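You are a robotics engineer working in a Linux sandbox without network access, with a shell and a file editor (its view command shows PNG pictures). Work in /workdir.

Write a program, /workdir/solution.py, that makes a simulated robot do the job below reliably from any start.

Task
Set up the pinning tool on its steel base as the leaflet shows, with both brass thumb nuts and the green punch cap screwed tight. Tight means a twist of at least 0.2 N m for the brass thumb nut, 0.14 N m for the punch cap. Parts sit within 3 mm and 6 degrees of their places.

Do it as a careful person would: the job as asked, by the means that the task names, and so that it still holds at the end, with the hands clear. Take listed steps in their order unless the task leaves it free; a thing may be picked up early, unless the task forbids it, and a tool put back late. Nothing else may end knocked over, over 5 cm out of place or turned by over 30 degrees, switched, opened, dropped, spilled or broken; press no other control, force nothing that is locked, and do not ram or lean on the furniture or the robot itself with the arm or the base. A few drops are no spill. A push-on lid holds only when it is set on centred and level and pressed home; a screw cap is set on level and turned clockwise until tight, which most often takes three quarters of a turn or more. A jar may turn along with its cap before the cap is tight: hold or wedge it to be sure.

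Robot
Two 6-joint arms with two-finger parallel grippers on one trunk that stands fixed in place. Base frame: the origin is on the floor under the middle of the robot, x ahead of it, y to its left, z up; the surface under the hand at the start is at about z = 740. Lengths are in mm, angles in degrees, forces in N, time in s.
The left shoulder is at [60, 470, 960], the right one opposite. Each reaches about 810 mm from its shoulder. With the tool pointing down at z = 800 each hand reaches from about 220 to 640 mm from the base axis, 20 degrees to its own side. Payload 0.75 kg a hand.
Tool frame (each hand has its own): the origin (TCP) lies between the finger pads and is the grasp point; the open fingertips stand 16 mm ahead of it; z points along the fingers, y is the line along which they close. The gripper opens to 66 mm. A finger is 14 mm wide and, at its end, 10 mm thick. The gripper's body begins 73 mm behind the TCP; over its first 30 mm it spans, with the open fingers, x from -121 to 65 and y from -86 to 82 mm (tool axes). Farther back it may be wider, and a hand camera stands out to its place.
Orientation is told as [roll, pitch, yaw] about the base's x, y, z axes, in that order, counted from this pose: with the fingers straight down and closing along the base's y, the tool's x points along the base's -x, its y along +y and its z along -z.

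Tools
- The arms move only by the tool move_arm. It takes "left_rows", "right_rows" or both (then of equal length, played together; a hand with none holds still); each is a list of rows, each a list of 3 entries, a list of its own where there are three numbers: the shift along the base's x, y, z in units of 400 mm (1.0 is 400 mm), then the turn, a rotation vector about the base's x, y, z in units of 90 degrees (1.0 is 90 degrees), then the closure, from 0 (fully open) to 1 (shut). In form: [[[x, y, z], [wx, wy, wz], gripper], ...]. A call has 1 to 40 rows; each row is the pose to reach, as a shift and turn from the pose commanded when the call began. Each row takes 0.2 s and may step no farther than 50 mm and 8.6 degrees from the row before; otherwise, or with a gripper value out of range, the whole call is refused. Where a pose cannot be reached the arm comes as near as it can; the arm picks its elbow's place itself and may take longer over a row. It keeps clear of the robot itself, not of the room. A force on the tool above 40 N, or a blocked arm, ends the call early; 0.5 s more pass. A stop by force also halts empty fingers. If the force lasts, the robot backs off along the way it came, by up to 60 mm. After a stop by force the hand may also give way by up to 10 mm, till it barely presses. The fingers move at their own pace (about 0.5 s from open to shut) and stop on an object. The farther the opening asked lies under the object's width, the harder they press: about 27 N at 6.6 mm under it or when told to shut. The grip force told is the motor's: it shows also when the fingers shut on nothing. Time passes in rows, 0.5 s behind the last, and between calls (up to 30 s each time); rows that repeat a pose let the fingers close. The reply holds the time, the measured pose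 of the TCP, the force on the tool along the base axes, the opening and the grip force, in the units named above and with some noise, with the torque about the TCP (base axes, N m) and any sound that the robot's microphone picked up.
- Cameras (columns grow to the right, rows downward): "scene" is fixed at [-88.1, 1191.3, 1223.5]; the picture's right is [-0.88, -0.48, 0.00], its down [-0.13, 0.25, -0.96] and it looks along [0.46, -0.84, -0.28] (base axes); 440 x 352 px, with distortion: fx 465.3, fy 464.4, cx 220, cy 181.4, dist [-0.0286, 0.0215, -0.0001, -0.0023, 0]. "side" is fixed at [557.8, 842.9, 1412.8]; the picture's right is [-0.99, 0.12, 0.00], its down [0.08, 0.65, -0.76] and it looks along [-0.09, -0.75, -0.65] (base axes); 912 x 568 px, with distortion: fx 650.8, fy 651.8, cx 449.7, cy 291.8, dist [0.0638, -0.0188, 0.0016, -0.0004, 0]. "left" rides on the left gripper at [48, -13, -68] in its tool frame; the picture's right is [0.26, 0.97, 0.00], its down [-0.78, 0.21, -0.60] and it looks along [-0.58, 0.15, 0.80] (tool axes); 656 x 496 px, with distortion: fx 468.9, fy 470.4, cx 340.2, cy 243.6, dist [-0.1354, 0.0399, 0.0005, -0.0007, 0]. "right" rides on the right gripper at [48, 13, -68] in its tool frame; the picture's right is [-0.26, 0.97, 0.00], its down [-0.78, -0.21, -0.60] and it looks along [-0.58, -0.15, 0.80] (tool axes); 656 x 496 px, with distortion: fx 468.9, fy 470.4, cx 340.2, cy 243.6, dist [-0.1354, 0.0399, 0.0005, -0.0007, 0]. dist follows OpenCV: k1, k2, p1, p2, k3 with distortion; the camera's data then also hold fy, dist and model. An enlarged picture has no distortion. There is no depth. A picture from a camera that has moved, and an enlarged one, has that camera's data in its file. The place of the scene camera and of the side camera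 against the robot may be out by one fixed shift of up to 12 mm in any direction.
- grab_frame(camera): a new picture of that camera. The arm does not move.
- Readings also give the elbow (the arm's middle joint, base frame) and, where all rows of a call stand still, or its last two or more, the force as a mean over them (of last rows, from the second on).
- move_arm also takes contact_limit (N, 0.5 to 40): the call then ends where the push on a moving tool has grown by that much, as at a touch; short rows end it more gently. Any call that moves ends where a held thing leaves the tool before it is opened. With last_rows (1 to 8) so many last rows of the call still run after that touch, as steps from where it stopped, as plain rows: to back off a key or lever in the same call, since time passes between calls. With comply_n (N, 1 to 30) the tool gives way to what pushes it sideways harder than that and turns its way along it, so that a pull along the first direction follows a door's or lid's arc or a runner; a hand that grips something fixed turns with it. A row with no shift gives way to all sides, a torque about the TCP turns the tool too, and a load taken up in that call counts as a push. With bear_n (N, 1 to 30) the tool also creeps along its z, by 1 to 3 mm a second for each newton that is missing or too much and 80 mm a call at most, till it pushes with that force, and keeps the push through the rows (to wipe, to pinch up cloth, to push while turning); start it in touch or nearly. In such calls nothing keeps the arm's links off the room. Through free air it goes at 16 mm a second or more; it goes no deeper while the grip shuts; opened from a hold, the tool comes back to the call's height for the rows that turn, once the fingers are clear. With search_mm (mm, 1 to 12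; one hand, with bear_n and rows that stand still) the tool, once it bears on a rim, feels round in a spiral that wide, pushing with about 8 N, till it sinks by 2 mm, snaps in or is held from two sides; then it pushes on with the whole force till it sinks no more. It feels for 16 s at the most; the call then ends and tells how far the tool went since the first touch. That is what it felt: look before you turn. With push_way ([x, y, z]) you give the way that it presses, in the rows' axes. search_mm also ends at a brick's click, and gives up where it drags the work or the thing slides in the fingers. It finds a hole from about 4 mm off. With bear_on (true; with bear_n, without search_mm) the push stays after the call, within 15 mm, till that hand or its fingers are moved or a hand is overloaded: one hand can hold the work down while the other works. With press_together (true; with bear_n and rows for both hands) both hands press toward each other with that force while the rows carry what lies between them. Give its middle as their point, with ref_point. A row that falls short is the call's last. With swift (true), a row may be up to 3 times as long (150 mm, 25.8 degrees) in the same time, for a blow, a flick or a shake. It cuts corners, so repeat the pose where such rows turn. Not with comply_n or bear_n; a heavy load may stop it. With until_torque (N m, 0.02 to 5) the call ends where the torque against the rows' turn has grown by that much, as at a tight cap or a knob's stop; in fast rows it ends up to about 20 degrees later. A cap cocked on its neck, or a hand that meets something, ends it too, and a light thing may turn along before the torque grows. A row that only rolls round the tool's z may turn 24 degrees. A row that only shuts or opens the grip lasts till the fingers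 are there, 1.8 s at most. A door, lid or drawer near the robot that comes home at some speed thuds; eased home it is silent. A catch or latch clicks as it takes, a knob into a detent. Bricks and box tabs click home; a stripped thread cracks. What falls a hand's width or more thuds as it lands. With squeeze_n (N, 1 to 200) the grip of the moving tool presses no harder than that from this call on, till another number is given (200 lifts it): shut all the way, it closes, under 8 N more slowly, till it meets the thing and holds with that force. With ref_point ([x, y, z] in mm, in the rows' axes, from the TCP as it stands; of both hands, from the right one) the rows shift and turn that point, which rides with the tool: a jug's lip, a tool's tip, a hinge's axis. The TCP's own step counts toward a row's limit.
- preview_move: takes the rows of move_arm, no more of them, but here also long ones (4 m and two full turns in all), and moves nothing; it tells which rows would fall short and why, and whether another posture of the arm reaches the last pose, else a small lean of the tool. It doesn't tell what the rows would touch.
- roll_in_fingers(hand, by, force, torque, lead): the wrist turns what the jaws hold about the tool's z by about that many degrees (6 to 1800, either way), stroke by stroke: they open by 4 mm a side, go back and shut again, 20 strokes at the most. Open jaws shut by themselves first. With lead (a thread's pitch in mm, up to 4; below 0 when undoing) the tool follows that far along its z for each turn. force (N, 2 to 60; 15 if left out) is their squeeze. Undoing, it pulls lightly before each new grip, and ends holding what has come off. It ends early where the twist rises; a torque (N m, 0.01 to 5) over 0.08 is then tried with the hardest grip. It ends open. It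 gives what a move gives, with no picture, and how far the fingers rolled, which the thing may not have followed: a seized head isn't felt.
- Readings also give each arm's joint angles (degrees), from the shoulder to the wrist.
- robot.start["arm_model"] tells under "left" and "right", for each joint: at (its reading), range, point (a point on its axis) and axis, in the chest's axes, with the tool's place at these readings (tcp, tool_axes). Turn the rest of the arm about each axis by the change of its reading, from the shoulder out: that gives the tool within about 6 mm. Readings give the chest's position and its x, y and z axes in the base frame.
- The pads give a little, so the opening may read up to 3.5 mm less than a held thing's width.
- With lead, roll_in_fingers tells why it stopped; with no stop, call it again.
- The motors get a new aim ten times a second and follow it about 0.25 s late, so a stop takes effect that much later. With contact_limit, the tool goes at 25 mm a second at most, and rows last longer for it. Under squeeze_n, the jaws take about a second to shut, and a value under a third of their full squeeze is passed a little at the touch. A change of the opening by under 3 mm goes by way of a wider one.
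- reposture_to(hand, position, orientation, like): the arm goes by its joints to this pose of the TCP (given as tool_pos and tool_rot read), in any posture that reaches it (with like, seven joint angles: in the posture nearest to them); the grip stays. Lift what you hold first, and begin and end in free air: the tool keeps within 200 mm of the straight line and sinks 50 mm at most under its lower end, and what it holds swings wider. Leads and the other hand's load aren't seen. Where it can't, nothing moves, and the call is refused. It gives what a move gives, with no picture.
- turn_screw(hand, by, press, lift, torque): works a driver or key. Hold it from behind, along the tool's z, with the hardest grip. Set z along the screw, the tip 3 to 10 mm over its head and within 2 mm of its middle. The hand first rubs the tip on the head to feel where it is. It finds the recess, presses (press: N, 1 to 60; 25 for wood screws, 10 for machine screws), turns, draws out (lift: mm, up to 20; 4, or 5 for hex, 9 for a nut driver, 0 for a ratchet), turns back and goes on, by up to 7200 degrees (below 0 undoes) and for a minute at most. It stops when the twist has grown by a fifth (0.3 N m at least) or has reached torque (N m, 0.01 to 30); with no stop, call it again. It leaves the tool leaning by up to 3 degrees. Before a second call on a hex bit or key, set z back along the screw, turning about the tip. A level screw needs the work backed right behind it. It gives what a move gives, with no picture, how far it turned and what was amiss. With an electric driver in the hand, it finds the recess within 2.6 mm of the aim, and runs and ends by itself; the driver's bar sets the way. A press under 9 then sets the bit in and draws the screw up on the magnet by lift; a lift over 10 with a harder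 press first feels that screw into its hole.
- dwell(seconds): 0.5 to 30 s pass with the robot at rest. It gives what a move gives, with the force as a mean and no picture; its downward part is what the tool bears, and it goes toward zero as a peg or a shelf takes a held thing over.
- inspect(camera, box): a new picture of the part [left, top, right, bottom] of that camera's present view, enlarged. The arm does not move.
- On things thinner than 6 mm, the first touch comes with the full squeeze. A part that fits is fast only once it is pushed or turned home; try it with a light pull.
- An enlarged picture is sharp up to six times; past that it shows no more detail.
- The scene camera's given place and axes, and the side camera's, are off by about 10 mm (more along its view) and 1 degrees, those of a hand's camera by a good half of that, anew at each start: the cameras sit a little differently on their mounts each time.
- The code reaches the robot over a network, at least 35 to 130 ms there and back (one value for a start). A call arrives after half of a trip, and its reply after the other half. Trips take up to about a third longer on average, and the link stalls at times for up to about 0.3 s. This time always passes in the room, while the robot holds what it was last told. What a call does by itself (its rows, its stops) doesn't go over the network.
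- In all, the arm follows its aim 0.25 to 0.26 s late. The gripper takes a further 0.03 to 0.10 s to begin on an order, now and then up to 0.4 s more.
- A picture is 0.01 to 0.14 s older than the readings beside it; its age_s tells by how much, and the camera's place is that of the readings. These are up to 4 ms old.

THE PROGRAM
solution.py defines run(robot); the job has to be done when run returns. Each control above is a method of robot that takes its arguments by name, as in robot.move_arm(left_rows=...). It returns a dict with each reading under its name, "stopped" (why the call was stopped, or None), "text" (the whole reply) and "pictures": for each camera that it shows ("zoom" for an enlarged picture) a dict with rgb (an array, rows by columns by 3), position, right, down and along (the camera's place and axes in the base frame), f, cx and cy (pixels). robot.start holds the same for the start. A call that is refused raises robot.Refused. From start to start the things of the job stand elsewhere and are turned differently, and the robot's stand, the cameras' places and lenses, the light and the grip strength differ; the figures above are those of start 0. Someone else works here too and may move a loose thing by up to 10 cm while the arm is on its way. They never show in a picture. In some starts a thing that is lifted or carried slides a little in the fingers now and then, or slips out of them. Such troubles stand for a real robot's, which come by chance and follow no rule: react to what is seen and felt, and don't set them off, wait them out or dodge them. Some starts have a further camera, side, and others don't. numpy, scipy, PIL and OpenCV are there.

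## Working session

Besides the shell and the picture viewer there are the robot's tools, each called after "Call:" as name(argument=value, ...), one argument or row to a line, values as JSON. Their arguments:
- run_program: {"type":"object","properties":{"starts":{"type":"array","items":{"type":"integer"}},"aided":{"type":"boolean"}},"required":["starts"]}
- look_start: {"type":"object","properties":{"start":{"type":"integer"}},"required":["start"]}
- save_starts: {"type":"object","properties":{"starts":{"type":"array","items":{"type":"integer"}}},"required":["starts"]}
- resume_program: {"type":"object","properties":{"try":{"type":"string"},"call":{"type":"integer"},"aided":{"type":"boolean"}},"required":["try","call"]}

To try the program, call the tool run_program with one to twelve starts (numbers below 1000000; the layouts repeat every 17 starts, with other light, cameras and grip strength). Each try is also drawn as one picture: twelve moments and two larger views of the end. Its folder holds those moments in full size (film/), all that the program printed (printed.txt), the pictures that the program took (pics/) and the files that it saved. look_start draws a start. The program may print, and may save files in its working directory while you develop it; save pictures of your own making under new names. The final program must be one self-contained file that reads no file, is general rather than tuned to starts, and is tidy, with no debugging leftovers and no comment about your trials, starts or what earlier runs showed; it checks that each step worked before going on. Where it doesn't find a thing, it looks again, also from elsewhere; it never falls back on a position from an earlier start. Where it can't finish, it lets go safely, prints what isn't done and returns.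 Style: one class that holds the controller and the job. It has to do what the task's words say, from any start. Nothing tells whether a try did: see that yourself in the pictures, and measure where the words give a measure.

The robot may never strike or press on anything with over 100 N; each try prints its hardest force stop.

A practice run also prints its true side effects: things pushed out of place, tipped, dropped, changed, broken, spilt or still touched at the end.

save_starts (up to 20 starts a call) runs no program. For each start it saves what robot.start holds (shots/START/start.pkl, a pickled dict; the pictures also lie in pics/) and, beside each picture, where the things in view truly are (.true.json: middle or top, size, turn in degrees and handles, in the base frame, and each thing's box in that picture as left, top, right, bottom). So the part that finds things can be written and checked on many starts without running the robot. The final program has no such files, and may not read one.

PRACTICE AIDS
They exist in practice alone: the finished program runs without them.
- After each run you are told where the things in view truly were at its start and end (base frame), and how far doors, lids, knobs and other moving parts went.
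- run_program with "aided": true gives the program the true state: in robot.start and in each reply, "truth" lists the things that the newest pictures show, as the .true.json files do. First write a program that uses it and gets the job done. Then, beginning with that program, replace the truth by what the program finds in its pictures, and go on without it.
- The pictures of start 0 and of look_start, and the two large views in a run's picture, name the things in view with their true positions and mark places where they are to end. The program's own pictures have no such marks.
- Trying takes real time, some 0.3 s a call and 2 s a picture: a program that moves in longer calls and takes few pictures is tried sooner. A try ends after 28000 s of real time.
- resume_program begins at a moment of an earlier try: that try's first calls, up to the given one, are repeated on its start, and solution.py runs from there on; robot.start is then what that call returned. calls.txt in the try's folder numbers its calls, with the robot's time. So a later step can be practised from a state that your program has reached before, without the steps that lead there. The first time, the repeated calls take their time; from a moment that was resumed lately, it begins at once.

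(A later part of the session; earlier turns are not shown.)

```bash
cd /workdir; cat src/c_pictures.py src/d_job.py
```

```text
# ---------------------------------------------------------------- pictures

GOOD_FIT = 0.5


def camera_pose(picture):
    left, _, right = np.linalg.svd(np.array([picture["right"], picture["down"], picture["along"]], float).T)
    T = pose(picture["position"])
    T[:3, :3] = left @ right
    return T


def edge_field(rgb):
    """The colour structure tensor, scaled by the local brightness; differences of hue count double."""
    image = cv2.GaussianBlur(cv2.transform(rgb.astype(np.float32), 2 * np.eye(3) - 1 / 3), (0, 0), 0.8)
    gx, gy = cv2.Scharr(image, -1, 1, 0) / 32, cv2.Scharr(image, -1, 0, 1) / 32
    total = np.ones((1, 3), np.float32)
    scale = (cv2.GaussianBlur(cv2.transform(image, total / 3), (0, 0), 8) + 40) ** -2
    return cv2.merge([cv2.transform(product, total) * scale for product in (gx * gx, gx * gy, gy * gy)])


def project(view, points):
    plane = points[..., :2] / np.maximum(points[..., 2:], 1.0)
    a, b = plane[..., 0], plane[..., 1]
    k1, k2, p1, p2 = view.dist[:4]
    r2 = np.minimum(a * a + b * b, 2.0)
    gain = 1 + k1 * r2 + k2 * r2 * r2
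    bent = [a * gain + 2 * p1 * a * b + p2 * (r2 + 2 * a * a), b * gain + p1 * (r2 + 2 * b * b) + 2 * p2 * a * b]
    return np.stack(bent, -1) * view.focal + view.centre


def rays(view, pixels):
    points = np.c_[(pixels - view.centre) / view.focal, np.ones(len(pixels))]
    for _ in range(6):
        points[:, :2] += (pixels - project(view, points)) / view.focal
    return points


def in_picture(view, pixels, border=3):
    return ((pixels > border) & (pixels < view.size - 1 - border)).all(-1)


def edge_strength(view, pixels, normals, interpolation=cv2.INTER_CUBIC):
    """Contrast across the given normals at pixels of the form (edge point, sample, 2)."""
    field = cv2.remap(view.field, pixels.astype(np.float32), None, interpolation)
    a, b = normals[..., :1], normals[..., 1:]
    across = field[..., 0] * a * a + 2 * field[..., 1] * a * b + field[..., 2] * b * b
    return np.sqrt(np.maximum(3 * across - 2 * (field[..., 0] + field[..., 2]), 0))


def nearby_edges(view, pixels, normals, reach):
    """Offsets and qualities of the four strongest edges along each normal."""
    steps = np.arange(-reach - 1, reach + 1.01, 0.5)
    strength = edge_strength(view, pixels[:, None] + steps[:, None] * normals[:, None], normals)
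    before, middle, after = strength[:, :-2], strength[:, 1:-1], strength[:, 2:]
    peaks = np.where((middle > before) & (middle >= after), middle, 0)
    best = np.argsort(-peaks, 1)[:, :4]
    before, peaks, after = (np.take_along_axis(array, best, 1) for array in (before, peaks, after))
    fine = 0.25 * (before - after) / np.minimum(before - 2 * peaks + after, -1e-9) * (peaks > 0)
    return steps[1:-1][best] + fine, np.clip((peaks - 0.012) / 0.05, 0, 1)


def trace(view, form, C, covered):
    """The outline of a shape at the camera-frame pose C, as far as the picture can show it."""
    points, stretches = outline(form, inv(C)[:3, 3])
    seen = apply(C, points)
    pixels = project(view, seen)
    tangents = project(view, apply(C, points + stretches)) - pixels
    lengths = norm(tangents) + 1e-9
    keep = in_picture(view, pixels) & (seen[:, 2] > 20)
    keep[keep] = ~covered(seen[keep])
    normals = np.c_[tangents[:, 1], -tangents[:, 0]] / lengths[:, None]
    return Record(points=points[keep], pixels=pixels[keep], normals=normals[keep], lengths=lengths[keep],
                  share=keep.sum() / max(len(keep), 1))


def pixel_rates(view, C, line):
    """How far each outline point moves along its normal for a twist of the shape."""
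    seen = apply(C, line.points)
    rates = np.stack([((project(view, seen + 0.05 * axis) - line.pixels) * line.normals).sum(1) / 0.05
                      for axis in C[:3, :3].T], 1)
    return np.c_[rates, np.cross(line.points, rates)]


def coarse_offsets(view, line, rates, covariance, window):
    """Searches shifts and the two next likeliest deformations for the best lie of an outline."""
    values, vectors = np.linalg.eigh(covariance)
    modes = rates @ vectors * np.sqrt(np.maximum(values, 0))
    modes -= line.normals @ np.linalg.lstsq(line.normals, modes, rcond=None)[0]
    modes, sizes, _ = np.linalg.svd(modes / np.sqrt(len(modes)), full_matrices=False)
    modes *= np.sqrt(len(modes))
    amounts = [np.linspace(-2.2, 2.2, 2 * min(int(size / 1.5), 5) + 1) * size * (size > 1.5) for size in sizes[:2]]
    steps = np.arange(-window, window + 1, max(2, window / 22))
    shifts = np.stack(np.meshgrid(steps, steps), -1).reshape(-1, 2)
    every = slice(None, None, len(modes) // 70 + 1)
    soft = Record(field=cv2.GaussianBlur(view.field, (0, 0), 1.8) * 2) if window > 25 else view
    best = (-1, None)
    for bend in (a * modes[:, 0] + b * modes[:, 1] for a in amounts[0] for b in amounts[1]):
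        pixels = (line.pixels + bend[:, None] * line.normals)[every, None] + shifts
        strength = np.minimum(edge_strength(soft, pixels, line.normals[every], cv2.INTER_LINEAR) / 0.07, 1)
        support = np.average(strength, 0, line.lengths[every]) - 0.05 * norm(shifts) / window
        if support.max() > best[0]:
            best = (support.max(), bend + line.normals @ shifts[support.argmax()])
    return best[1]


def fit(view, form, expected, covariance, covered):
    """Fits a shape to the edges near its expected camera-frame pose; None if it is out of sight."""
    C, line = expected, trace(view, form, expected, covered)
    if len(line.points) < 12:
        return None
    rates = pixel_rates(view, C, line)
    reach = np.clip(2.5 * np.sqrt(np.percentile(((rates @ covariance) * rates).sum(1), 80)), 3, 80)
    if reach > 8:
        wanted = coarse_offsets(view, line, rates, covariance, reach)
        C = C @ twist(np.linalg.solve(covariance @ rates.T @ rates + np.eye(6), covariance @ rates.T @ wanted))
        reach = np.clip(np.ptp(line.pixels, axis=0).max() / 12, 4, min(reach, 16))
    for reach in np.geomspace(reach, 2, 2 + int(reach > 4) + int(reach > 8)):
        line = trace(view, form, C, covered)
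        if len(line.points) < 12:
            return None
        offsets, quality = nearby_edges(view, line.pixels, line.normals, reach)
        rates, moved, step = pixel_rates(view, C, line), untwist(inv(expected) @ C), np.zeros(6)
        for scale in np.geomspace(reach * 0.6, max(reach * 0.25, 0.6), 6):
            miss = offsets - (rates @ step)[:, None]
            belief = quality * np.exp(-0.5 * (miss / scale) ** 2)
            belief /= belief.sum(1, keepdims=True) + 0.25
            # Errors of neighbouring edge points are alike: 10 pixels of edge count as one reading.
            weighted = rates.T * np.minimum(line.lengths / 10, 1) / scale**2
            information = (weighted * belief.sum(1)) @ rates
            pull = weighted @ (belief * offsets).sum(1) + information @ moved
            step = np.linalg.solve(covariance @ information + np.eye(6), covariance @ pull) - moved
        C = C @ twist(step)
    support = (quality * np.exp(-0.5 * (miss / 0.9) ** 2)).max(1)
    return Record(pose=C, score=np.average(support, weights=line.lengths), share=line.share, line=line,
                  length=line.lengths.sum(), information=information, pull=pull)


def edge_pixels(view):
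    """The crests of the picture's edges, and a neighbour along the edge for each."""
    xx, xy, yy = cv2.split(view.field)
    strength = np.sqrt(np.hypot(xx - yy, 2 * xy))
    rows, columns = np.nonzero(strength[2:-2, 2:-2] > 0.028)
    rows, columns = rows + 2, columns + 2
    angle = 0.5 * np.arctan2(2 * xy[rows, columns], (xx - yy)[rows, columns])
    du, dv = np.round(np.cos(angle)).astype(int), np.round(np.sin(angle)).astype(int)
    crest = strength[rows, columns] > np.maximum(strength[rows + dv, columns + du], strength[rows - dv, columns - du])
    pixels = np.c_[columns, rows][crest].astype(float)
    return pixels, pixels + np.c_[-np.sin(angle), np.cos(angle)][crest]


HUES = {"orange": (-15, 27), "yellow": (27, 75), "green": (75, 165), "mat": (165, 208), "blue": (208, 255)}


def colour_masks(rgb):
    hue, saturation, value = cv2.split(cv2.cvtColor(cv2.blur(rgb, (2, 2)).astype(np.float32), cv2.COLOR_RGB2HSV))
    hue = (hue + 15) % 360 - 15
    vivid = (saturation > 0.24) & (saturation * value > 11)
    masks = {name: vivid & (hue >= low) & (hue < high) for name, (low, high) in HUES.items()}
    masks["grey"], masks["brass"] = ~vivid, vivid & (hue > 15) & (hue < 140)
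    patches = cv2.morphologyEx(np.uint8(~masks["mat"]), cv2.MORPH_OPEN, np.ones((5, 5)))
    _, labels, boxes, _ = cv2.connectedComponentsWithStats(patches)
    masks["island"] = (boxes[:, 2:4].max(1) < 140)[labels]
    return masks


def vote(form, rest, edges, count):
    """The likeliest table poses of a shape with their tallies, by letting edges vote for place and turn."""
    if len(edges.foot) < 10:
        return []
    points, stretches = outline(form, apply(inv(rest), np.array([[1.0, 2, 3000]]))[0])
    points, stretches = apply(rest, points), stretches @ rest[:3, :3].T
    rise = stretches[:, 2] / (norm(stretches[:, :2]) + 1e-9)
    gentle = np.flatnonzero(np.abs(rise) < 0.75)
    points, stretches, rise = (array[gentle[::len(gentle) // 70 + 1]] for array in (points, stretches, rise))
    cell = np.clip(form.radius / 18, 2.5, 5)
    turns = 1 if form.round and abs(rest[2, 2]) > 0.9 else int(np.clip(form.radius * 1.5, 36, 72))
    # Each edge spans a plane with the camera; two turns of the shape lay a given stretch into that plane.
    swing = np.arccos(np.clip(-edges.steep[:, None] * rise, -1, 1))
    angles = edges.angle[:, None] - np.arctan2(stretches[:, 1], stretches[:, 0]) + np.array([swing, -swing])
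    arm = (points[:, 0] + 1j * points[:, 1]) * np.exp(1j * angles)
    centres = edges.foot[:, None] + edges.slope[:, None] * points[:, 2:] - np.stack([arm.real, arm.imag], -1)
    low = edges.foot.min(0) - 30
    size = ((edges.foot.max(0) + 30 - low) / cell).astype(int) + 1
    outward = (points[:, :2] - points[:, :2].mean(0)) / np.ptp(points[:, :2], axis=0)
    sides = np.round(np.arctan2(outward[:, 1], outward[:, 0]) * 2 / np.pi) % 4
    index = np.clip(np.round((centres - low) / cell).astype(int), 0, size - 1)
    flat = (np.round(angles / (2 * np.pi) * turns).astype(int) % turns * size[0] + index[..., 0]) * size[1]
    flat, tally = flat + index[..., 1], np.zeros((turns, *size), np.float32)
    # The four sides of the shape are counted apart, so that one long line cannot outvote a whole outline.
    for side in (sides == number for number in np.unique(sides)):
        votes = np.zeros((turns, *size), np.float32)
        np.add.at(votes.ravel(), flat[..., side].ravel(), np.float32(1 / side.sum()))
        for layer in votes:
            cv2.GaussianBlur(layer, (3, 3), 0, layer)
        for k in range(turns):
            tally[k] += np.sqrt(np.sqrt(2 * votes[k] + votes[k - 1] + votes[(k + 1) % turns]))
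    found = []
    for _ in range(count):
        k, i, j = np.unravel_index(tally.argmax(), tally.shape)
        found.append((tally.max(), pose([*(low + cell * np.array([i, j])), 0]) @ spin(Z, 360 * k / turns) @ rest))
        near = round(max(8, form.radius / 4) / cell)
        tally[np.arange(k - 3, k + 4) % turns, max(i - near, 0):i + near + 1, max(j - near, 0):j + near + 1] = 0
    return found


# ---------------------------------------------------------------- what the parts are and where they go

KINDS = {"leaflet": (1, "grey"), "rack": (1, "blue"), "base": (1, "grey"), "nest": (1, "orange"),
         "bush": (1, "brass"), "clamp": (2, "grey"), "nut": (2, "brass"), "pillar": (2, "grey"),
         "spring": (2, "yellow"), "bar": (1, "grey"), "punch": (1, "grey"), "cap": (1, "green")}
LANDMARKS = ("base", "rack", "bar", "nest")
SMALL_PARTS = ("spring", "cap", "nut", "bush", "clamp", "punch")
# Dull parts show only this share of the edges that others do.
FAINT = {"punch": 0.88, "cap": 0.9}
UPRIGHT = np.eye(4)


def tipped(kind, axis, degrees):
    """The pose in which a part, tipped by this angle, rests on the table with its middle over the origin."""
    form, T = SHAPES[kind], spin(axis, degrees)
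    return pose([*-apply(T, form.middle[None])[0, :2], -apply(T, form.edges[:, :3])[:, 2].min()]) @ T


# How a thing can rest on the table; the first way is the one in which it is laid out.
RESTS = {kind: [UPRIGHT] for kind in KINDS}
RESTS.update({kind: [tipped(kind, axis, degrees) for degrees in angles] for kind, axis, angles in (
    ("bush", Y, (0, 90)), ("clamp", X, (0, 90)), ("nut", Y, (0, 90, 180, 44)), ("pillar", Y, (90, 0)),
    ("spring", Y, (0, 90)), ("punch", Y, (82.2, 180)), ("cap", Y, (0, 90)))})
# How a fallen part can also lean on something or stand in a hole.
PROPPED = {kind: [tipped(kind, Y, degrees) for degrees in angles]
           for kind, angles in (("pillar", (72, 55)), ("punch", (0, 58, 112)), ("spring", (64,)), ("bush", (62,)))}
REVERSIBLE = ("bush", "pillar", "spring")

# Ways to hold a part: the point held, the closing axis (None: any across a round part), the
# width there, how far the fingertips go below that point, and a penalty.
GRIPS = {
    "nest": [((x, 0, 7), Y, 58, 5, abs(x) / 4) for x in (0, -24, 24)],
    "bush": [((0, 0, 19.5), None, 16, 5.5, 0), ((0, 0, 12), None, 16, 3, 4), ((0, 0, 12), Z, 24, 3, 4)],
    "clamp": [((0, 0, 5.5), Y, 20, 4, 0), ((0, 0, 5.5), X, 44, 4, 1)],
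    "nut": [((0, 0, 9.5), None, 27.6, 6.5, 0)],
    "pillar": [((0, 0, 62), None, 12, 14, 0), ((0, 0, 76), None, 12, 8, 4)],
    "spring": [((0, 0, 29), None, 21.8, 12, 0), ((0, 0, 33), None, 21.8, 4, 4)],
    "bar": [((0, 0, 8), Y, 44, 6, 0), ((0, -8, 20), None, 20, 4.5, 12)],
    "punch": [((0, 0, 40), None, 14.8, 6, 0)],
    "cap": [((0, 0, 14), None, 31.6, 9, 0)],
}
SPARE_GRIPS = {
    "nest": [((x, 0, 7), Y, 58, 5, 12) for x in (-35, 35)],
    "clamp": [((x, 0, 5.5), Y, 20, 4, 8) for x in (-15, 15)] + [((x, 0, 4.5), Z, 9, 6, 8) for x in (-14, 14)],
    "pillar": [((0, 0, z), None, 12, 4, 8) for z in (42.5, 52, 81)],
    "spring": [((0, 0, 20), None, 21.8, 3, 8), ((0, 0, 20), Z, 40, 3, 10)],
    "bar": [((x, 0, 8), Y, 44, 6, 14) for x in (-25, 25)],
    "punch": [((0, 0, z), None, 7.9, 3, 8) for z in (14, 24)] + [((0, 0, 22), Z, 44, 3, 12)],
    "cap": [((0, 0, 30), None, 14.4, 3, 8)],
}
LEANS = np.arange(-44, 53, 4)
PAD = np.array([(x, 0, z) for x in np.linspace(-6, 8, 8) for z in np.linspace(-10, 16, 27)])
STANDOFF, RELEASE = 50, 9
SYMMETRIES = {kind: np.array([spin(Z, yaw) for yaw in range(0, 360, 15 if form.round else 180 if kind == "clamp" else 360)])
              for kind, form in SHAPES.items()}

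# The leaflet's steps: the kind of part, what it sits on and its place there, how far above that
# place it meets each pin or hole, and how far above it the part is let go.
STEPS = [Record(kind=kind, support=support, place=(x, y, z), entries=entries, release=release)
         for kind, support, xs, y, z, entries, release in (
             ("nest", "base", [0], -3, 20, [9.7], 0),
             ("bush", "nest", [0], 17, 0, [12], 0),
             ("clamp", "base", [-56, 56], -22, 32, [24], 0),
             ("nut", "base", [-56, 56], -22, 41, [15], 7),
             ("pillar", "base", [-68, 68], 22, 5, [15], 0),
             ("spring", "base", [-68, 68], 22, 20, [70], 0),
             ("bar", "base", [0], 22, 60, [30], 0),
             ("punch", "bar", [0], -8, -10, [34], 7),
             ("cap", "bar", [0], -8, 14, [20, 10], 4.5))
         for x in xs]
SCREWS = {"nut": Record(point=(0, 0, 13.5), dip=6, width=27.6, opening=43, tight=0.2),
          "cap": Record(point=(0, 0, 17), dip=9, width=31.6, opening=47, tight=0.14)}
PATIENCE = 8

# Hand poses for looking over the table: x, y toward the arm's own side, z, yaw and lean in degrees.
SURVEYS = [[(330, 560, 970, -85, 0), (570, 580, 965, -85, 0), (480, 400, 970, -5, 0), (520, 280, 955, -150, 0),
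            (420, 330, 960, -85, 0), (430, 160, 965, -20, -5), (350, 120, 960, -75, 0)],
           [(330, 480, 965, 0, -10), (560, 500, 955, -20, 5), (560, 420, 955, -120, 0), (400, 560, 960, -120, 0),
            (280, 300, 965, 0, -12), (520, 200, 955, -70, 5), (280, 110, 965, -10, -12), (400, 250, 955, 80, 0)]]
PARK = (300, 540, 1020, 0, 0)


class Trouble(Exception):
    """A step did not go as planned."""


class PinningToolJob:
    """Controller for both arms, the estimate of the scene, and the steps of the leaflet."""

    def __init__(self, robot):
        self.robot = robot
        self.table = 740.0
        self.arms, self.views, self.guesses, self.planned = {}, [], [], []
        for index, hand in enumerate(HANDS):
            tool = self.tool_reading(robot.start, hand)
            mount = inv(tool) @ camera_pose(robot.start["pictures"][hand])
            q = inverse(hand, tool)
            self.arms[hand] = Record(q=q, aim=q, command=q, q_seen=q, bias=np.zeros(6),
                                     closure=0.0, width=OPEN, told_mount=mount, mount=mount, offset=np.zeros(6),
                                     wander=np.zeros(6), slot=1 + 18 * index, held=None, parked=False,
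                                     synced=False, angles=robot.start[hand + "_joint angles"], force=np.zeros(3),
                                     mishaps=[])
        self.things = [Record(name=f"{kind} {number + 1}" if count > 1 else kind, kind=kind, form=SHAPES[kind],
                              pose=None, holder=None, placed=None, score=0, doubted=False,
                              whereabouts=np.array([430, 0, self.table]))
                       for kind, (count, _) in KINDS.items() for number in range(count)]
        for index, thing in enumerate(self.things):
            thing.slot = slice(37 + 6 * index, 43 + 6 * index)
        self.reset_covariance()

    def of(self, kind):
        return [thing for thing in self.things if thing.kind == kind]

    def known(self):
        return [thing for thing in self.things if thing.pose is not None]

    def log(self, *words):
        pass

    # ------------------------------------------------------------ the estimate

    def reset_covariance(self):
        """State: table height; per arm joint offsets, their wander and the camera mount; all things."""
        arm = np.r_[np.radians([1.5, 1.2, 1.2, 3, 2, 2]), [WANDER] * 6, [0.4] * 3, [0.15 * DEG] * 3]
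        self.covariance = np.diag(np.r_[0.5, arm, arm, np.zeros(6 * len(self.things))] ** 2)
        for thing in self.known():
            if thing.kind != "pillar":
                self.set_down(thing, thing.pose, spread(30, 0.1, 0.1, 5))

    def derive(self, thing, T, rates, covariance):
        """Gives a thing a new pose, whose error follows the state by these rates and has a part of its own."""
        change = np.eye(len(self.covariance))
        change[thing.slot] = rates
        thing.pose, self.covariance = T, change @ self.covariance @ change.T
        self.covariance[thing.slot, thing.slot] += covariance

    def set_down(self, thing, T, covariance, support=None):
        """Sets a thing on the table or on a support, with an uncertainty told along the world's axes."""
        own, rates = own_axes(T), np.zeros((6, len(self.covariance)))
        if support is None:
            rates[:, 0] = own[:, 2]
        else:
            rates[:, support.slot] = adjoint(inv(T) @ support.pose)
        self.derive(thing, T, rates, own @ covariance @ own.T)
        if thing.kind == "rack":
            for pillar, x in zip(self.of("pillar"), (-58, 58)):
                self.set_down(pillar, T @ pose([x, 0, 6]), spread(0.3, 0.2, 0.6, 1), thing)

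    def jog(self):
        """Work on the tool may have shifted the base, the bar or a single part a little, with what is on it."""
        fitted = [thing for thing in self.things if thing.placed]
        groups = [(thing, [], spread(0.2, 0.2, 0.5, 0.4)) for thing in fitted]
        groups += [(self.of("base")[0], fitted, spread(0.6, 0, 0, 0.3))]
        groups += [(bar, [thing for thing in fitted if thing.placed.support == "bar"], spread(0.6, 0.2, 0, 0.3))
                   for bar in self.of("bar") if bar.placed]
        for carrier, riders, covariance in groups:
            rates = np.zeros((len(self.covariance), 6))
            for thing in (carrier, *riders):
                rates[thing.slot] = adjoint(inv(thing.pose) @ carrier.pose)
            self.covariance += rates @ covariance @ rates.T

    def tool(self, hand, q=None):
        """Where the tool truly is at these joint readings."""
        arm = self.arms[hand]
        return forward(hand, (arm.q if q is None else q) + arm.offset + arm.wander)

    def joints_for(self, hand, T):
        """The joint readings at which the tool truly has this pose."""
        return inverse(hand, T) - self.arms[hand].offset - self.arms[hand].wander

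    def place_of(self, thing):
        return self.tool(thing.holder) @ thing.pose if thing.holder else thing.pose

    def on_tool(self, hand, q, frame):
        """The pose of a frame that rides with the tool, and how its error depends on the state."""
        arm = self.arms[hand]
        tool, points, axes = chain(hand, q + arm.offset + arm.wander)
        joints = adjoint(inv(tool @ frame)) @ np.c_[np.cross(points, axes), axes].T
        rates = np.zeros((6, len(self.covariance)))
        rates[:, arm.slot:arm.slot + 12] = np.c_[joints, joints]
        return tool @ frame, rates

    def camera(self, view):
        arm = self.arms[view.hand]
        T, rates = self.on_tool(view.hand, view.q, arm.mount)
        rates[:, arm.slot + 12:arm.slot + 18] = np.eye(6)
        return T, rates

    def correct(self, rates, result):
        """Kalman update with the information that a fit has gained."""
        shared = self.covariance @ rates.T
        gain = shared @ inv(np.eye(6) + result.information @ rates @ shared)
        change = gain @ result.pull
        self.covariance -= gain @ result.information @ shared.T
        self.covariance = (self.covariance + self.covariance.T) / 2
        self.table += change[0]
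        for arm in self.arms.values():
            offset, wander, mount = change[arm.slot:arm.slot + 18].reshape(3, 6)
            arm.offset, arm.wander, arm.mount = arm.offset + offset, arm.wander + wander, arm.mount @ twist(mount)
        for thing in self.known():
            thing.pose = thing.pose @ twist(change[thing.slot])

    def let_wander(self, hand, q):
        """Part of the joints' error is new after a change of posture."""
        arm = self.arms[hand]
        kept = 0.95 * np.exp(-norm(q - arm.q_seen) / (30 * DEG))
        part = slice(arm.slot + 6, arm.slot + 12)
        self.covariance[part] *= kept
        self.covariance[:, part] *= kept
        self.covariance[part, part] += (1 - kept**2) * WANDER**2 * np.eye(6)
        arm.wander, arm.q_seen = arm.wander * kept, q

    # ------------------------------------------------------------ seeing

    def make_view(self, hand, picture):
        arm = self.arms[hand]
        return Record(hand=hand, width=arm.width, q=inverse(hand, camera_pose(picture) @ inv(arm.told_mount)),
                      field=edge_field(picture["rgb"]), colours=colour_masks(picture["rgb"]),
                      size=np.array(picture["rgb"].shape[1::-1]),
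                      focal=np.array([picture["f"], picture.get("fy", picture["f"])]),
                      centre=np.array([picture["cx"], picture["cy"]]), dist=picture.get("dist", np.zeros(5)))

    def take_view(self, hand):
        view = self.make_view(hand, self.robot.grab_frame(camera=hand)["pictures"][hand])
        self.arms[hand].q = view.q
        return view

    def cover(self, view, apart=(), margin=0.5):
        """A test of which camera-frame points lie behind the fingers or behind other things."""
        mount, camera = self.arms[view.hand].mount, self.camera(view)[0]
        others = [(thing.form, inv(thing.pose) @ (mount if thing.holder else camera)) for thing in self.known()
                  if all(thing is not other for other in apart) and thing.holder in (None, view.hand)]

        def covered(points):
            result = behind_fingers(view.width, mount[:3, 3], apply(mount, points), margin + 0.3)
            for form, T in others:
                local, eye = apply(T, points), T[:3, 3]
                near = norm(np.cross(local - eye, form.middle - eye)) < (form.radius + 4) * norm(local - eye)
                if near.any():
                    result[near] |= hidden(form.solids, eye, local[near], margin)
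            return result
        return covered

    def expect(self, view, thing):
        """A thing's pose in the camera's frame, and how its error depends on the state."""
        arm = self.arms[view.hand]
        camera, rates = self.camera(view)
        if thing.holder:
            camera, rates[:, arm.slot:arm.slot + 12] = arm.mount, 0
        C = inv(camera) @ thing.pose
        rates = -adjoint(inv(C)) @ rates
        rates[:, thing.slot] += np.eye(6)
        return C, rates

    def sight(self, view, thing, C, covariance, enough=400):
        """The fit of a thing's shape, or None if too little of it can be in view."""
        middle = middle_of(thing.form, C)
        if (np.abs(middle[:2]) > middle[2] * np.array([0.9, 0.65]) + 1.4 * thing.form.radius).any():
            return None
        result = fit(view, thing.form, C, covariance, self.cover(view, [thing]))
        if result is None or result.length < 60 or (result.share < 0.3 and result.length < enough):
            return None
        result.score /= FAINT.get(thing.kind, 1)
        return result

    def track(self, view, thing, doubts=()):
        """Refines a thing's pose in a view; a doubt (a shift, a wider spread) is taken up if the fit gains by it."""
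        C, rates = self.expect(view, thing)
        covariance = rates @ self.covariance @ rates.T
        best = plain = self.sight(view, thing, C, covariance, 150)
        taken = (np.zeros(6), 0)
        for shift, doubt in doubts if plain else ():
            result = self.sight(view, thing, C @ twist(shift), covariance + doubt)
            needed = max(GOOD_FIT, plain.score + 0.07, best.score + 0.03)
            if result and result.score > needed and result.length > 0.6 * plain.length:
                self.log("doubt", thing.name, best and best.score, result.score, untwist(inv(C) @ result.pose) * [1, 1, 1, 57, 57, 57])
                best, taken = result, (shift, doubt)
        thing.score = best.score if best else 0
        if thing.score > GOOD_FIT:
            thing.pose = thing.pose @ twist(taken[0])
            self.covariance[thing.slot, thing.slot] += taken[1]
            self.correct(rates, best)
            thing.doubted = False
        elif best and best.score < 0.3 and (best.share > 0.6 and best.length > 120 or best.length > 600):
            self.log("doubted", thing.name, best.score, best.share, best.length)
            thing.doubted = True

    def absorb(self, view, doubts=None):
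        """Refines the estimate with every known thing in the view; doubts are given by name."""
        self.let_wander(view.hand, view.q)
        for thing in sorted(self.known(), key=lambda thing: (not thing.holder, -thing.form.radius)):
            thing.score = 0
            if thing.kind != "leaflet" and thing.holder in (None, view.hand):
                self.track(view, thing, (doubts or {}).get(thing.name, ()))

    def calibrate_mount(self, views):
        """Finds how a camera sits on its hand from the outline of the fingers."""
        arm = self.arms[views[0].hand]
        doubt = adjoint(arm.told_mount) @ spread(5.5, 5.5, 0.6, 0.6) @ adjoint(arm.told_mount).T
        best = (0, arm.told_mount)
        for first in range(len(views)):
            C, covariance, scores = inv(arm.told_mount), doubt, []
            for view in views[first:] + views[:first]:
                result = fit(view, finger_outline(view.width, view.hand), C, covariance,
                             lambda points: np.zeros(len(points), bool))
                scores.append(result.score if result else 0)
                if scores[-1] > 0.6:
                    C, covariance = result.pose, inv(inv(covariance) + 0.2 * result.information)
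            best = max(best, (np.mean(scores), inv(C)), key=lambda entry: entry[0])
            if min(scores) > 0.75:
                break
        arm.mount = best[1]
        return best[0]
```

```bash
cd /workdir; cat src/e_find.py
```

```text
    # ------------------------------------------------------------ finding things

    def explained(self, view, pixels, things):
        """Which of the pixels lie on the outlines of these things."""
        mask = np.zeros(view.size[::-1], np.uint8)
        for thing in things:
            line = trace(view, thing.form, self.expect(view, thing)[0], self.cover(view, [thing]))
            half = line.normals[:, ::-1] * [-0.5, 0.5] * line.lengths[:, None]
            cv2.polylines(mask, list(np.stack([line.pixels - half, line.pixels + half], 1).astype(np.int32)), 0, 1, 6)
        return mask[pixels[:, 1].astype(int), pixels[:, 0].astype(int)] > 0

    def loose_edges(self, views, apart=(), around=None, ground="mat"):
        """By colour, the edges that no known thing explains, as rays and directions over the table.

        They are taken from near the mat or from the islands in it, or else from the whole of a circle
        (middle, radius), large things included.
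        """
        rows, large = [], [thing for thing in self.known() if around and thing.kind in LANDMARKS and not thing.holder]
        for view in views:
            pixels, neighbours = edge_pixels(view)
            near = {name: cv2.blur(mask.astype(np.float32), (41, 41) if name == "mat" else (7, 7))[
                pixels[:, 1].astype(int), pixels[:, 0].astype(int)] > 0.15 for name, mask in view.colours.items()}
            camera, ray = self.camera(view)[0], rays(view, pixels)
            way = ray @ camera[:3, :3].T
            depth = (self.table - camera[2, 3]) / np.minimum(way[:, 2], -0.05)
            foot, slope = camera[:2, 3] + way[:, :2] * depth[:, None], way[:, :2] / way[:, 2:]
            normal = np.cross(ray, rays(view, neighbours)) @ camera[:3, :3].T
            keep = near[ground]
            if around:
                height = np.clip(((around[0][:2] - foot) * slope).sum(1) / norm(slope) ** 2, 0, 85)[:, None]
                keep = (norm(foot + slope * height - around[0][:2]) < around[1]) & ~self.explained(view, pixels, large)
            keep &= (depth < 520) & (np.abs(foot - [520, 80]) < [380, 640]).all(1)
            keep[keep] = ~self.cover(view, [*apart, *large], 2.0)((ray * depth[:, None])[keep])
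            rows.append(np.c_[foot, slope, np.arctan2(normal[:, 1], normal[:, 0]), depth,
                              normal[:, 2] / norm(normal[:, :2]), np.transpose(list(near.values()))][keep])
        rows, edges = np.vstack(rows), {}
        for column, name in enumerate(views[0].colours):
            own = rows[rows[:, 7 + column] > 0]
            # Where edges crowd, as in clutter, each counts less, and most of them are left out.
            cells, crowd = tuple(((own[:, :2] - [140, -560]) / 5).astype(int).T), np.zeros((153, 257))
            np.add.at(crowd, cells, np.sqrt(own[:, 5]))
            weight = np.sqrt(own[:, 5]) / (cv2.GaussianBlur(crowd, (0, 0), 4)[cells] + 20)
            marks = np.arange(0.5, weight.sum() - 1, max(weight.sum() / 6000, 0.1))
            chosen = own[np.searchsorted(np.cumsum(weight), marks)]
            edges[name] = Record(foot=chosen[:, :2], slope=chosen[:, 2:4], angle=chosen[:, 4], steep=chosen[:, 6])
        return edges

    @staticmethod
    def colour_share(view, kind, result):
        pixels = result.line.pixels
        inner = np.vstack([pixels + (pixels.mean(0) - pixels) * depth for depth in (0.1, 0.25)]).round().astype(int)
        return view.colours[KINDS[kind][1]][inner[:, 1], inner[:, 0]].mean()

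    def judge(self, thing, T, views, tilted=False):
        """Tries a pose for a thing in several views; gives the support for it and the refined pose."""
        own, turn = adjoint(inv(T) @ pose(middle_of(thing.form, T))), min(8, 250 / thing.form.radius)
        covariance = own @ (spread(3, 3, turn, turn) if tilted else spread(3, 0.1, 0.1, turn)) @ own.T
        scores, weights, colours, first = [], [], [], None
        for view in sorted(views, key=lambda view: norm(self.camera(view)[0][:3, 3] - T[:3, 3])):
            camera, rates = self.camera(view)
            C = inv(camera) @ T
            rates = adjoint(inv(C)) @ rates
            noise = rates @ self.covariance @ rates.T
            result = self.sight(view, thing, C, covariance + noise)
            if result is None or (not scores and result.share < 0.4):
                continue
            first = first or result
            scores.append(result.score)
            weights.append(result.share * np.sqrt(result.length))
            colours.append(self.colour_share(view, thing.kind, result))
            if result.score > 0.45:
                step = covariance @ inv(np.eye(6) + result.information @ (covariance + noise))
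                T, covariance = T @ twist(step @ result.pull), covariance - step @ result.information @ covariance
            if len(scores) == 6 or (len(scores) == 2 and max(scores) < 0.4):
                break
        if not scores:
            return Record(thing=thing, pose=T, score=0, views=0, colour=0, share=0)
        return Record(thing=thing, pose=T, tilted=tilted, score=np.average(scores, weights=weights), views=len(scores),
                      colour=np.average(colours, weights=weights), share=first.share, seen=first.pose)

    def candidates(self, thing, views, edges, count):
        """Judged poses for a thing that rests on the table as it was laid out."""
        peaks = vote(thing.form, RESTS[thing.kind][0], edges[KINDS[thing.kind][1]], count)
        return [self.judge(thing, raised(T, self.table), views) for _, T in peaks]

    def fallen_candidates(self, thing, views, voters, around):
        """Judged poses for a thing within a circle, any way up and on top of anything."""
        edges, finds = self.loose_edges(voters, around=around)[KINDS[thing.kind][1]], []
        for rest in RESTS[thing.kind] + PROPPED.get(thing.kind, []):
            peaks = [Record(tally=tally, height=height, pose=raised(T, self.table)) for height in range(0, 81, 10)
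                     for tally, T in vote(thing.form, raised(rest, height), edges, 3)]
            peaks = [peak for peak in peaks if self.gap_below(thing, peak.pose) < 9]
            for peak in sorted(peaks, key=lambda peak: -peak.tally)[:5]:
                finds += [self.judge(thing, peak.pose, views, tilted) for tilted in (True, False)[:2 - bool(peak.height)]]
        return [found for found in finds if self.plausible(found)]

    def plausible(self, found):
        """Whether a find has the right colour, rests on something and is not a thing known already."""
        middle = middle_of(found.thing.form, found.pose)
        lowest = apply(found.pose, found.thing.form.edges[:, :3])[:, 2].min()
        sunk = np.inf if found.pose[2, 2] > 0.95 else 4
        others = [] if found.thing.kind == "base" else self.known()
        return (found.score > 0.42 and found.colour > 0.25 and lowest > self.table - 3.5
                and -sunk < self.gap_below(found.thing, found.pose) < 6
                and all(norm(middle_of(other.form, self.place_of(other)) - middle) > 7 for other in others))

    def gap_below(self, thing, T):
        """How far a thing at this pose is from touching the table or another thing."""
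        return self.clearance(T[None], part_balls(thing.form) * [1, 1, 1, 0], [thing])[0]

    def mat_seen(self, views, places):
        """For places on the table: whether a view shows bare mat there, and whether any shows them at all."""
        points = np.c_[places, np.full(len(places), self.table)]
        bare, shown = np.zeros((2, len(points)), bool)
        for view in views:
            seen, mount = apply(inv(self.camera(view)[0]), points), self.arms[view.hand].mount
            pixels = project(view, seen)
            clear = in_picture(view, pixels) & (seen[:, 2] > 20) & (norm(seen) < 650)
            clear[clear] = ~behind_fingers(view.width, mount[:3, 3], apply(mount, seen[clear]))
            mat = cv2.blur(view.colours["mat"].astype(np.float32), (5, 5)) > 0.9
            bare[clear] |= mat[pixels[clear, 1].round().astype(int), pixels[clear, 0].round().astype(int)]
            shown |= clear
        return bare, shown

    def remember(self, views):
        """Keeps of these views what tells where the mat is bare."""
        self.views += [Record(**{**vars(view), "field": None, "colours": {"mat": view.colours["mat"]}}) for view in views]

    def find_leaflet(self, views):
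        """The standing leaflet covers an oblong of the mat that is bare in front and at both sides."""
        cell, grid = 4, np.mgrid[200:1000:4, -500:700:4]
        bare, shown = self.mat_seen(views, grid.reshape(2, -1).T)
        evidence = (1.5 * bare - 0.5 * shown).astype(np.float32).reshape(grid.shape[1:])
        offsets = np.mgrid[-65:66, -65:66] * cell
        best = (0.7, None)
        for yaw in np.arange(-20, 20.1, 1):
            depth, aside = np.tensordot(rot(-yaw * DEG * Z)[:2, :2], offsets, 1)
            inside = (depth > 0) & (depth < 100) & (np.abs(aside) < 210)
            around = (depth > -24) & (depth < 100) & (np.abs(aside) < 234) & ~inside
            kernel = around / around.sum() - 2 * inside / inside.sum()
            match = cv2.filter2D(evidence, -1, kernel.astype(np.float32), borderType=cv2.BORDER_CONSTANT)
            if match.max() > best[0]:
                best = (match.max(), pose([*grid.reshape(2, -1)[:, match.argmax()], self.table]) @ spin(Z, yaw - 90))
        if best[1] is not None:
            self.set_down(self.of("leaflet")[0], best[1] @ spin(X, 54), spread(1, 1, 0.1, 0.1))

    def find_landmark(self, views):
        """Starts off an arm's calibration with one large thing, found in a single view."""
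        best = Record(merit=0)
        for view in views:
            edges = self.loose_edges([view], self.things)
            for kind in LANDMARKS:
                for found in self.candidates(self.of(kind)[0], [view], edges, 2):
                    found.view, found.merit = view, found.score * found.share**0.5 * (found.colour > 0.4)
                    best = max(best, found, key=lambda entry: entry.merit)
            if best.merit > 0.72:
                break
        if best.merit < 0.5:
            return 0
        if best.thing.pose is None:
            self.set_down(best.thing, best.pose, spread(40, 0.1, 0.1, 8))
        expected, rates = self.expect(best.view, best.thing)
        information = inv(spread(1.5, 3, 1, 1))
        self.correct(rates, Record(information=information, pull=information @ untwist(inv(expected) @ best.seen)))
        for view in sorted(views, key=lambda view: norm(view.q - best.view.q)):
            self.absorb(view)
        return best.merit

    def missing(self, kinds):
        return [thing for thing in self.things if thing.pose is None and thing.kind in kinds]

    def find_things(self, views, voters, kinds, ground):
        """Looks for the missing things of these kinds; the best supported find claims its place first."""
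        wanted = {thing.kind: thing for thing in self.missing(kinds)}
        if not wanted:
            return
        edges = self.loose_edges(voters, ground=ground)
        finds = [found for kind, thing in wanted.items()
                 for found in self.candidates(thing, views, edges, 3 if kind in LANDMARKS else 6)]
        for found in sorted(finds, key=lambda found: -found.score):
            missing = self.missing([found.thing.kind])
            middle = middle_of(found.thing.form, found.pose)[None]
            free = all(distance(other.form.solids, apply(inv(other.pose), middle))[0] > 9 for other in self.known())
            if missing and free and found.score > 0.42 and found.colour > 0.4:
                self.log('find', found.thing.kind, found.pose[:2, 3], found.score, found.colour, found.views)
                if found.score > 0.56 and found.views > 1:
                    self.set_down(missing[0], found.pose, spread(2, 0.1, 0.1, min(3, 100 / found.thing.form.radius)))
                else:
                    self.guesses.append(found)
        self.guesses = [found for found in self.guesses if self.missing([found.thing.kind])]

    def interpret(self, views):
        """Finds what is still missing in a set of views, refining the calibration as things turn up."""
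        by_hand = [[view for view in views if view.hand == hand] for hand in HANDS]
        for voters in (views, *by_hand, views):
            for kinds, ground in ((LANDMARKS, "mat"), (SMALL_PARTS, "island"), (SMALL_PARTS, "mat")):
                before = len(self.known())
                if voters:
                    self.find_things(views, voters, kinds, ground)
                if len(self.known()) > before:
                    for view in views:
                        self.absorb(view)

    def survey(self):
        """Looks over the table with both hands till every thing is found and both arms are calibrated."""
        views, started = [], set()
        for number, poses in enumerate(SURVEYS):
            for hand in HANDS:
                own = []
                for entry in poses:
                    self.travel(hand, self.mirrored(hand, entry), OPEN)
                    own.append(self.take_view(hand))
                if number == 0:
                    self.set_fingers(hand, 26)
                    self.log("mount", self.calibrate_mount([own[0], self.take_view(hand), own[3], own[4]]))
                if hand in started or self.find_landmark(own[::-1]):
                    started.add(hand)
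                views += own
            usable = [view for view in views if view.hand in started]
            if usable:
                self.find_leaflet(usable)
                self.interpret(usable)
                self.reset_covariance()
                for view in sorted(usable, key=lambda view: abs(self.camera(view)[0][1, 3])):
                    self.absorb(view)
                self.find_leaflet(usable)
            if len(started) == 2 and not self.missing(KINDS):
                break
        self.remember(views)
        self.log("survey", [thing.name for thing in self.missing(KINDS)], [np.degrees(arm.offset) for arm in self.arms.values()])
        if len(started) < 2 or self.missing(["base", "leaflet"]):
            raise Trouble("the base or the leaflet is not found")

    def stations(self, place, radius):
        """Hand poses from which a ball of this radius is in plain view, the easiest first, each from another side."""
        options, chosen = [], []
        for hand, reach in product(HANDS, radius + np.array([120, 160, 200, 250])):
            eye, target = apply(self.arms[hand].mount, np.array([[0, 0, 0], [0, -0.15 * reach, reach]]))
            yaws, leans = np.reshape(np.meshgrid(range(0, 360, 15), (-12, 0, 15, 28)), (2, -1))
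            tools = np.array([pointing_down(place, yaw, lean) for yaw, lean in zip(yaws, leans)]) @ pose(-target)
            sight = np.linspace([*eye, 0], [*(target + (eye - target) * radius / reach), 0], 30)
            costs = self.pose_costs(hand, tools, OPEN, None) + reach / 10 + np.abs(leans) / 8
            costs += 20 * (self.clearance(tools, sight) < 0)
            costs[self.clearance(tools, hand_balls(hand, OPEN)) < 18] = np.inf
            options += [Record(hand=hand, tool=T, yaw=yaw, cost=cost) for T, yaw, cost in zip(tools, yaws, costs)]
        for likeness, option in product((0.6, 0.93), sorted(options, key=lambda option: option.cost)):
            if np.isfinite(option.cost) and all(np.cos((option.yaw - other.yaw) * DEG) < likeness for other in chosen):
                chosen.append(option)
        return chosen

    def view_from(self, station):
        self.travel(station.hand, station.tool, OPEN)
        view = self.take_view(station.hand)
        self.absorb(view)
        return view

    def confirm(self, thing, T):
        """Looks closely, from two sides or three, at a place where the thing may be, and takes it up if it is there."""
        middle, radius, views = middle_of(thing.form, T), thing.form.radius + 25, []
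        stand_in = [Record(form=thing.form, pose=T, holder=None)]
        with self.counting_on(stand_in):
            stations = self.stations(middle, thing.form.radius)[:3]
        for station in stations:
            with self.counting_on(stand_in):
                views.append(self.view_from(station))
            if len(views) < min(2, len(stations)):
                continue
            finds = self.fallen_candidates(thing, views, views, (middle, radius))
            finds += filter(self.plausible, [self.judge(thing, T, views, tilted=True)])
            finds = [found for found in finds if norm(middle_of(thing.form, found.pose) - middle) < radius + 10]
            self.log("confirm", thing.name, middle, len(views), [(*middle_of(thing.form, f.pose).round(), f.pose[2, 2].round(1), f.tilted, round(f.score, 2), round(f.colour, 2), f.views) for f in sorted(finds, key=lambda f: -f.score)[:3]])
            if not finds:
                break
            found = max(finds, key=lambda found: found.score - 0.06 * found.tilted - 0.12 / found.views)
            if found.score > 0.5 + 0.2 / found.views and (found.views > 1 or station is stations[-1]):
                self.set_down(thing, found.pose, spread(1.5, 1.5, 2, 2) if found.tilted else spread(1.5, 0.1, 0.1, 2))
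                return True
        return False

    def search(self, thing):
        """Looks again for a thing: where it was, then all round there, then over the whole table."""
        guesses = [found for found in self.guesses if found.thing.kind == thing.kind]
        if thing.pose is not None:
            guesses, thing.whereabouts = [Record(pose=thing.pose, score=1)], middle_of(thing.form, thing.pose)
        thing.pose, thing.doubted, views, tried = None, False, [], []
        rounds = [(station, (thing.whereabouts, 125)) for station in self.stations(thing.whereabouts, 115)[:4]]
        wider = [Record(hand=hand, tool=self.mirrored(hand, entry)) for hand in HANDS for entry in sum(SURVEYS, [])]
        wider = [(station, (apply(station.tool, np.array([[-110.0, 0, 220]]))[0], 190)) for station in wider]
        for station, around in rounds + sorted(wider, key=lambda entry: norm(entry[1][0] - thing.whereabouts)):
            for found in sorted(guesses, key=lambda found: -found.score):
                middle = middle_of(thing.form, found.pose)
                if found.score > 0.42 + 0.03 * len(tried) and all(norm(middle - place) > 20 for place in tried):
                    tried.append(middle)
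                    if self.confirm(thing, found.pose):
                        return
            views.append(self.view_from(station))
            self.remember(views[-1:])
            if len(views) > 1:
                guesses = self.fallen_candidates(thing, views[-8:], views[-3:], around)
                self.log("guesses", [(*middle_of(thing.form, f.pose).round(), f.pose[2, 2].round(1), round(f.score, 2), f.views) for f in sorted(guesses, key=lambda f: -f.score)[:4]])
```

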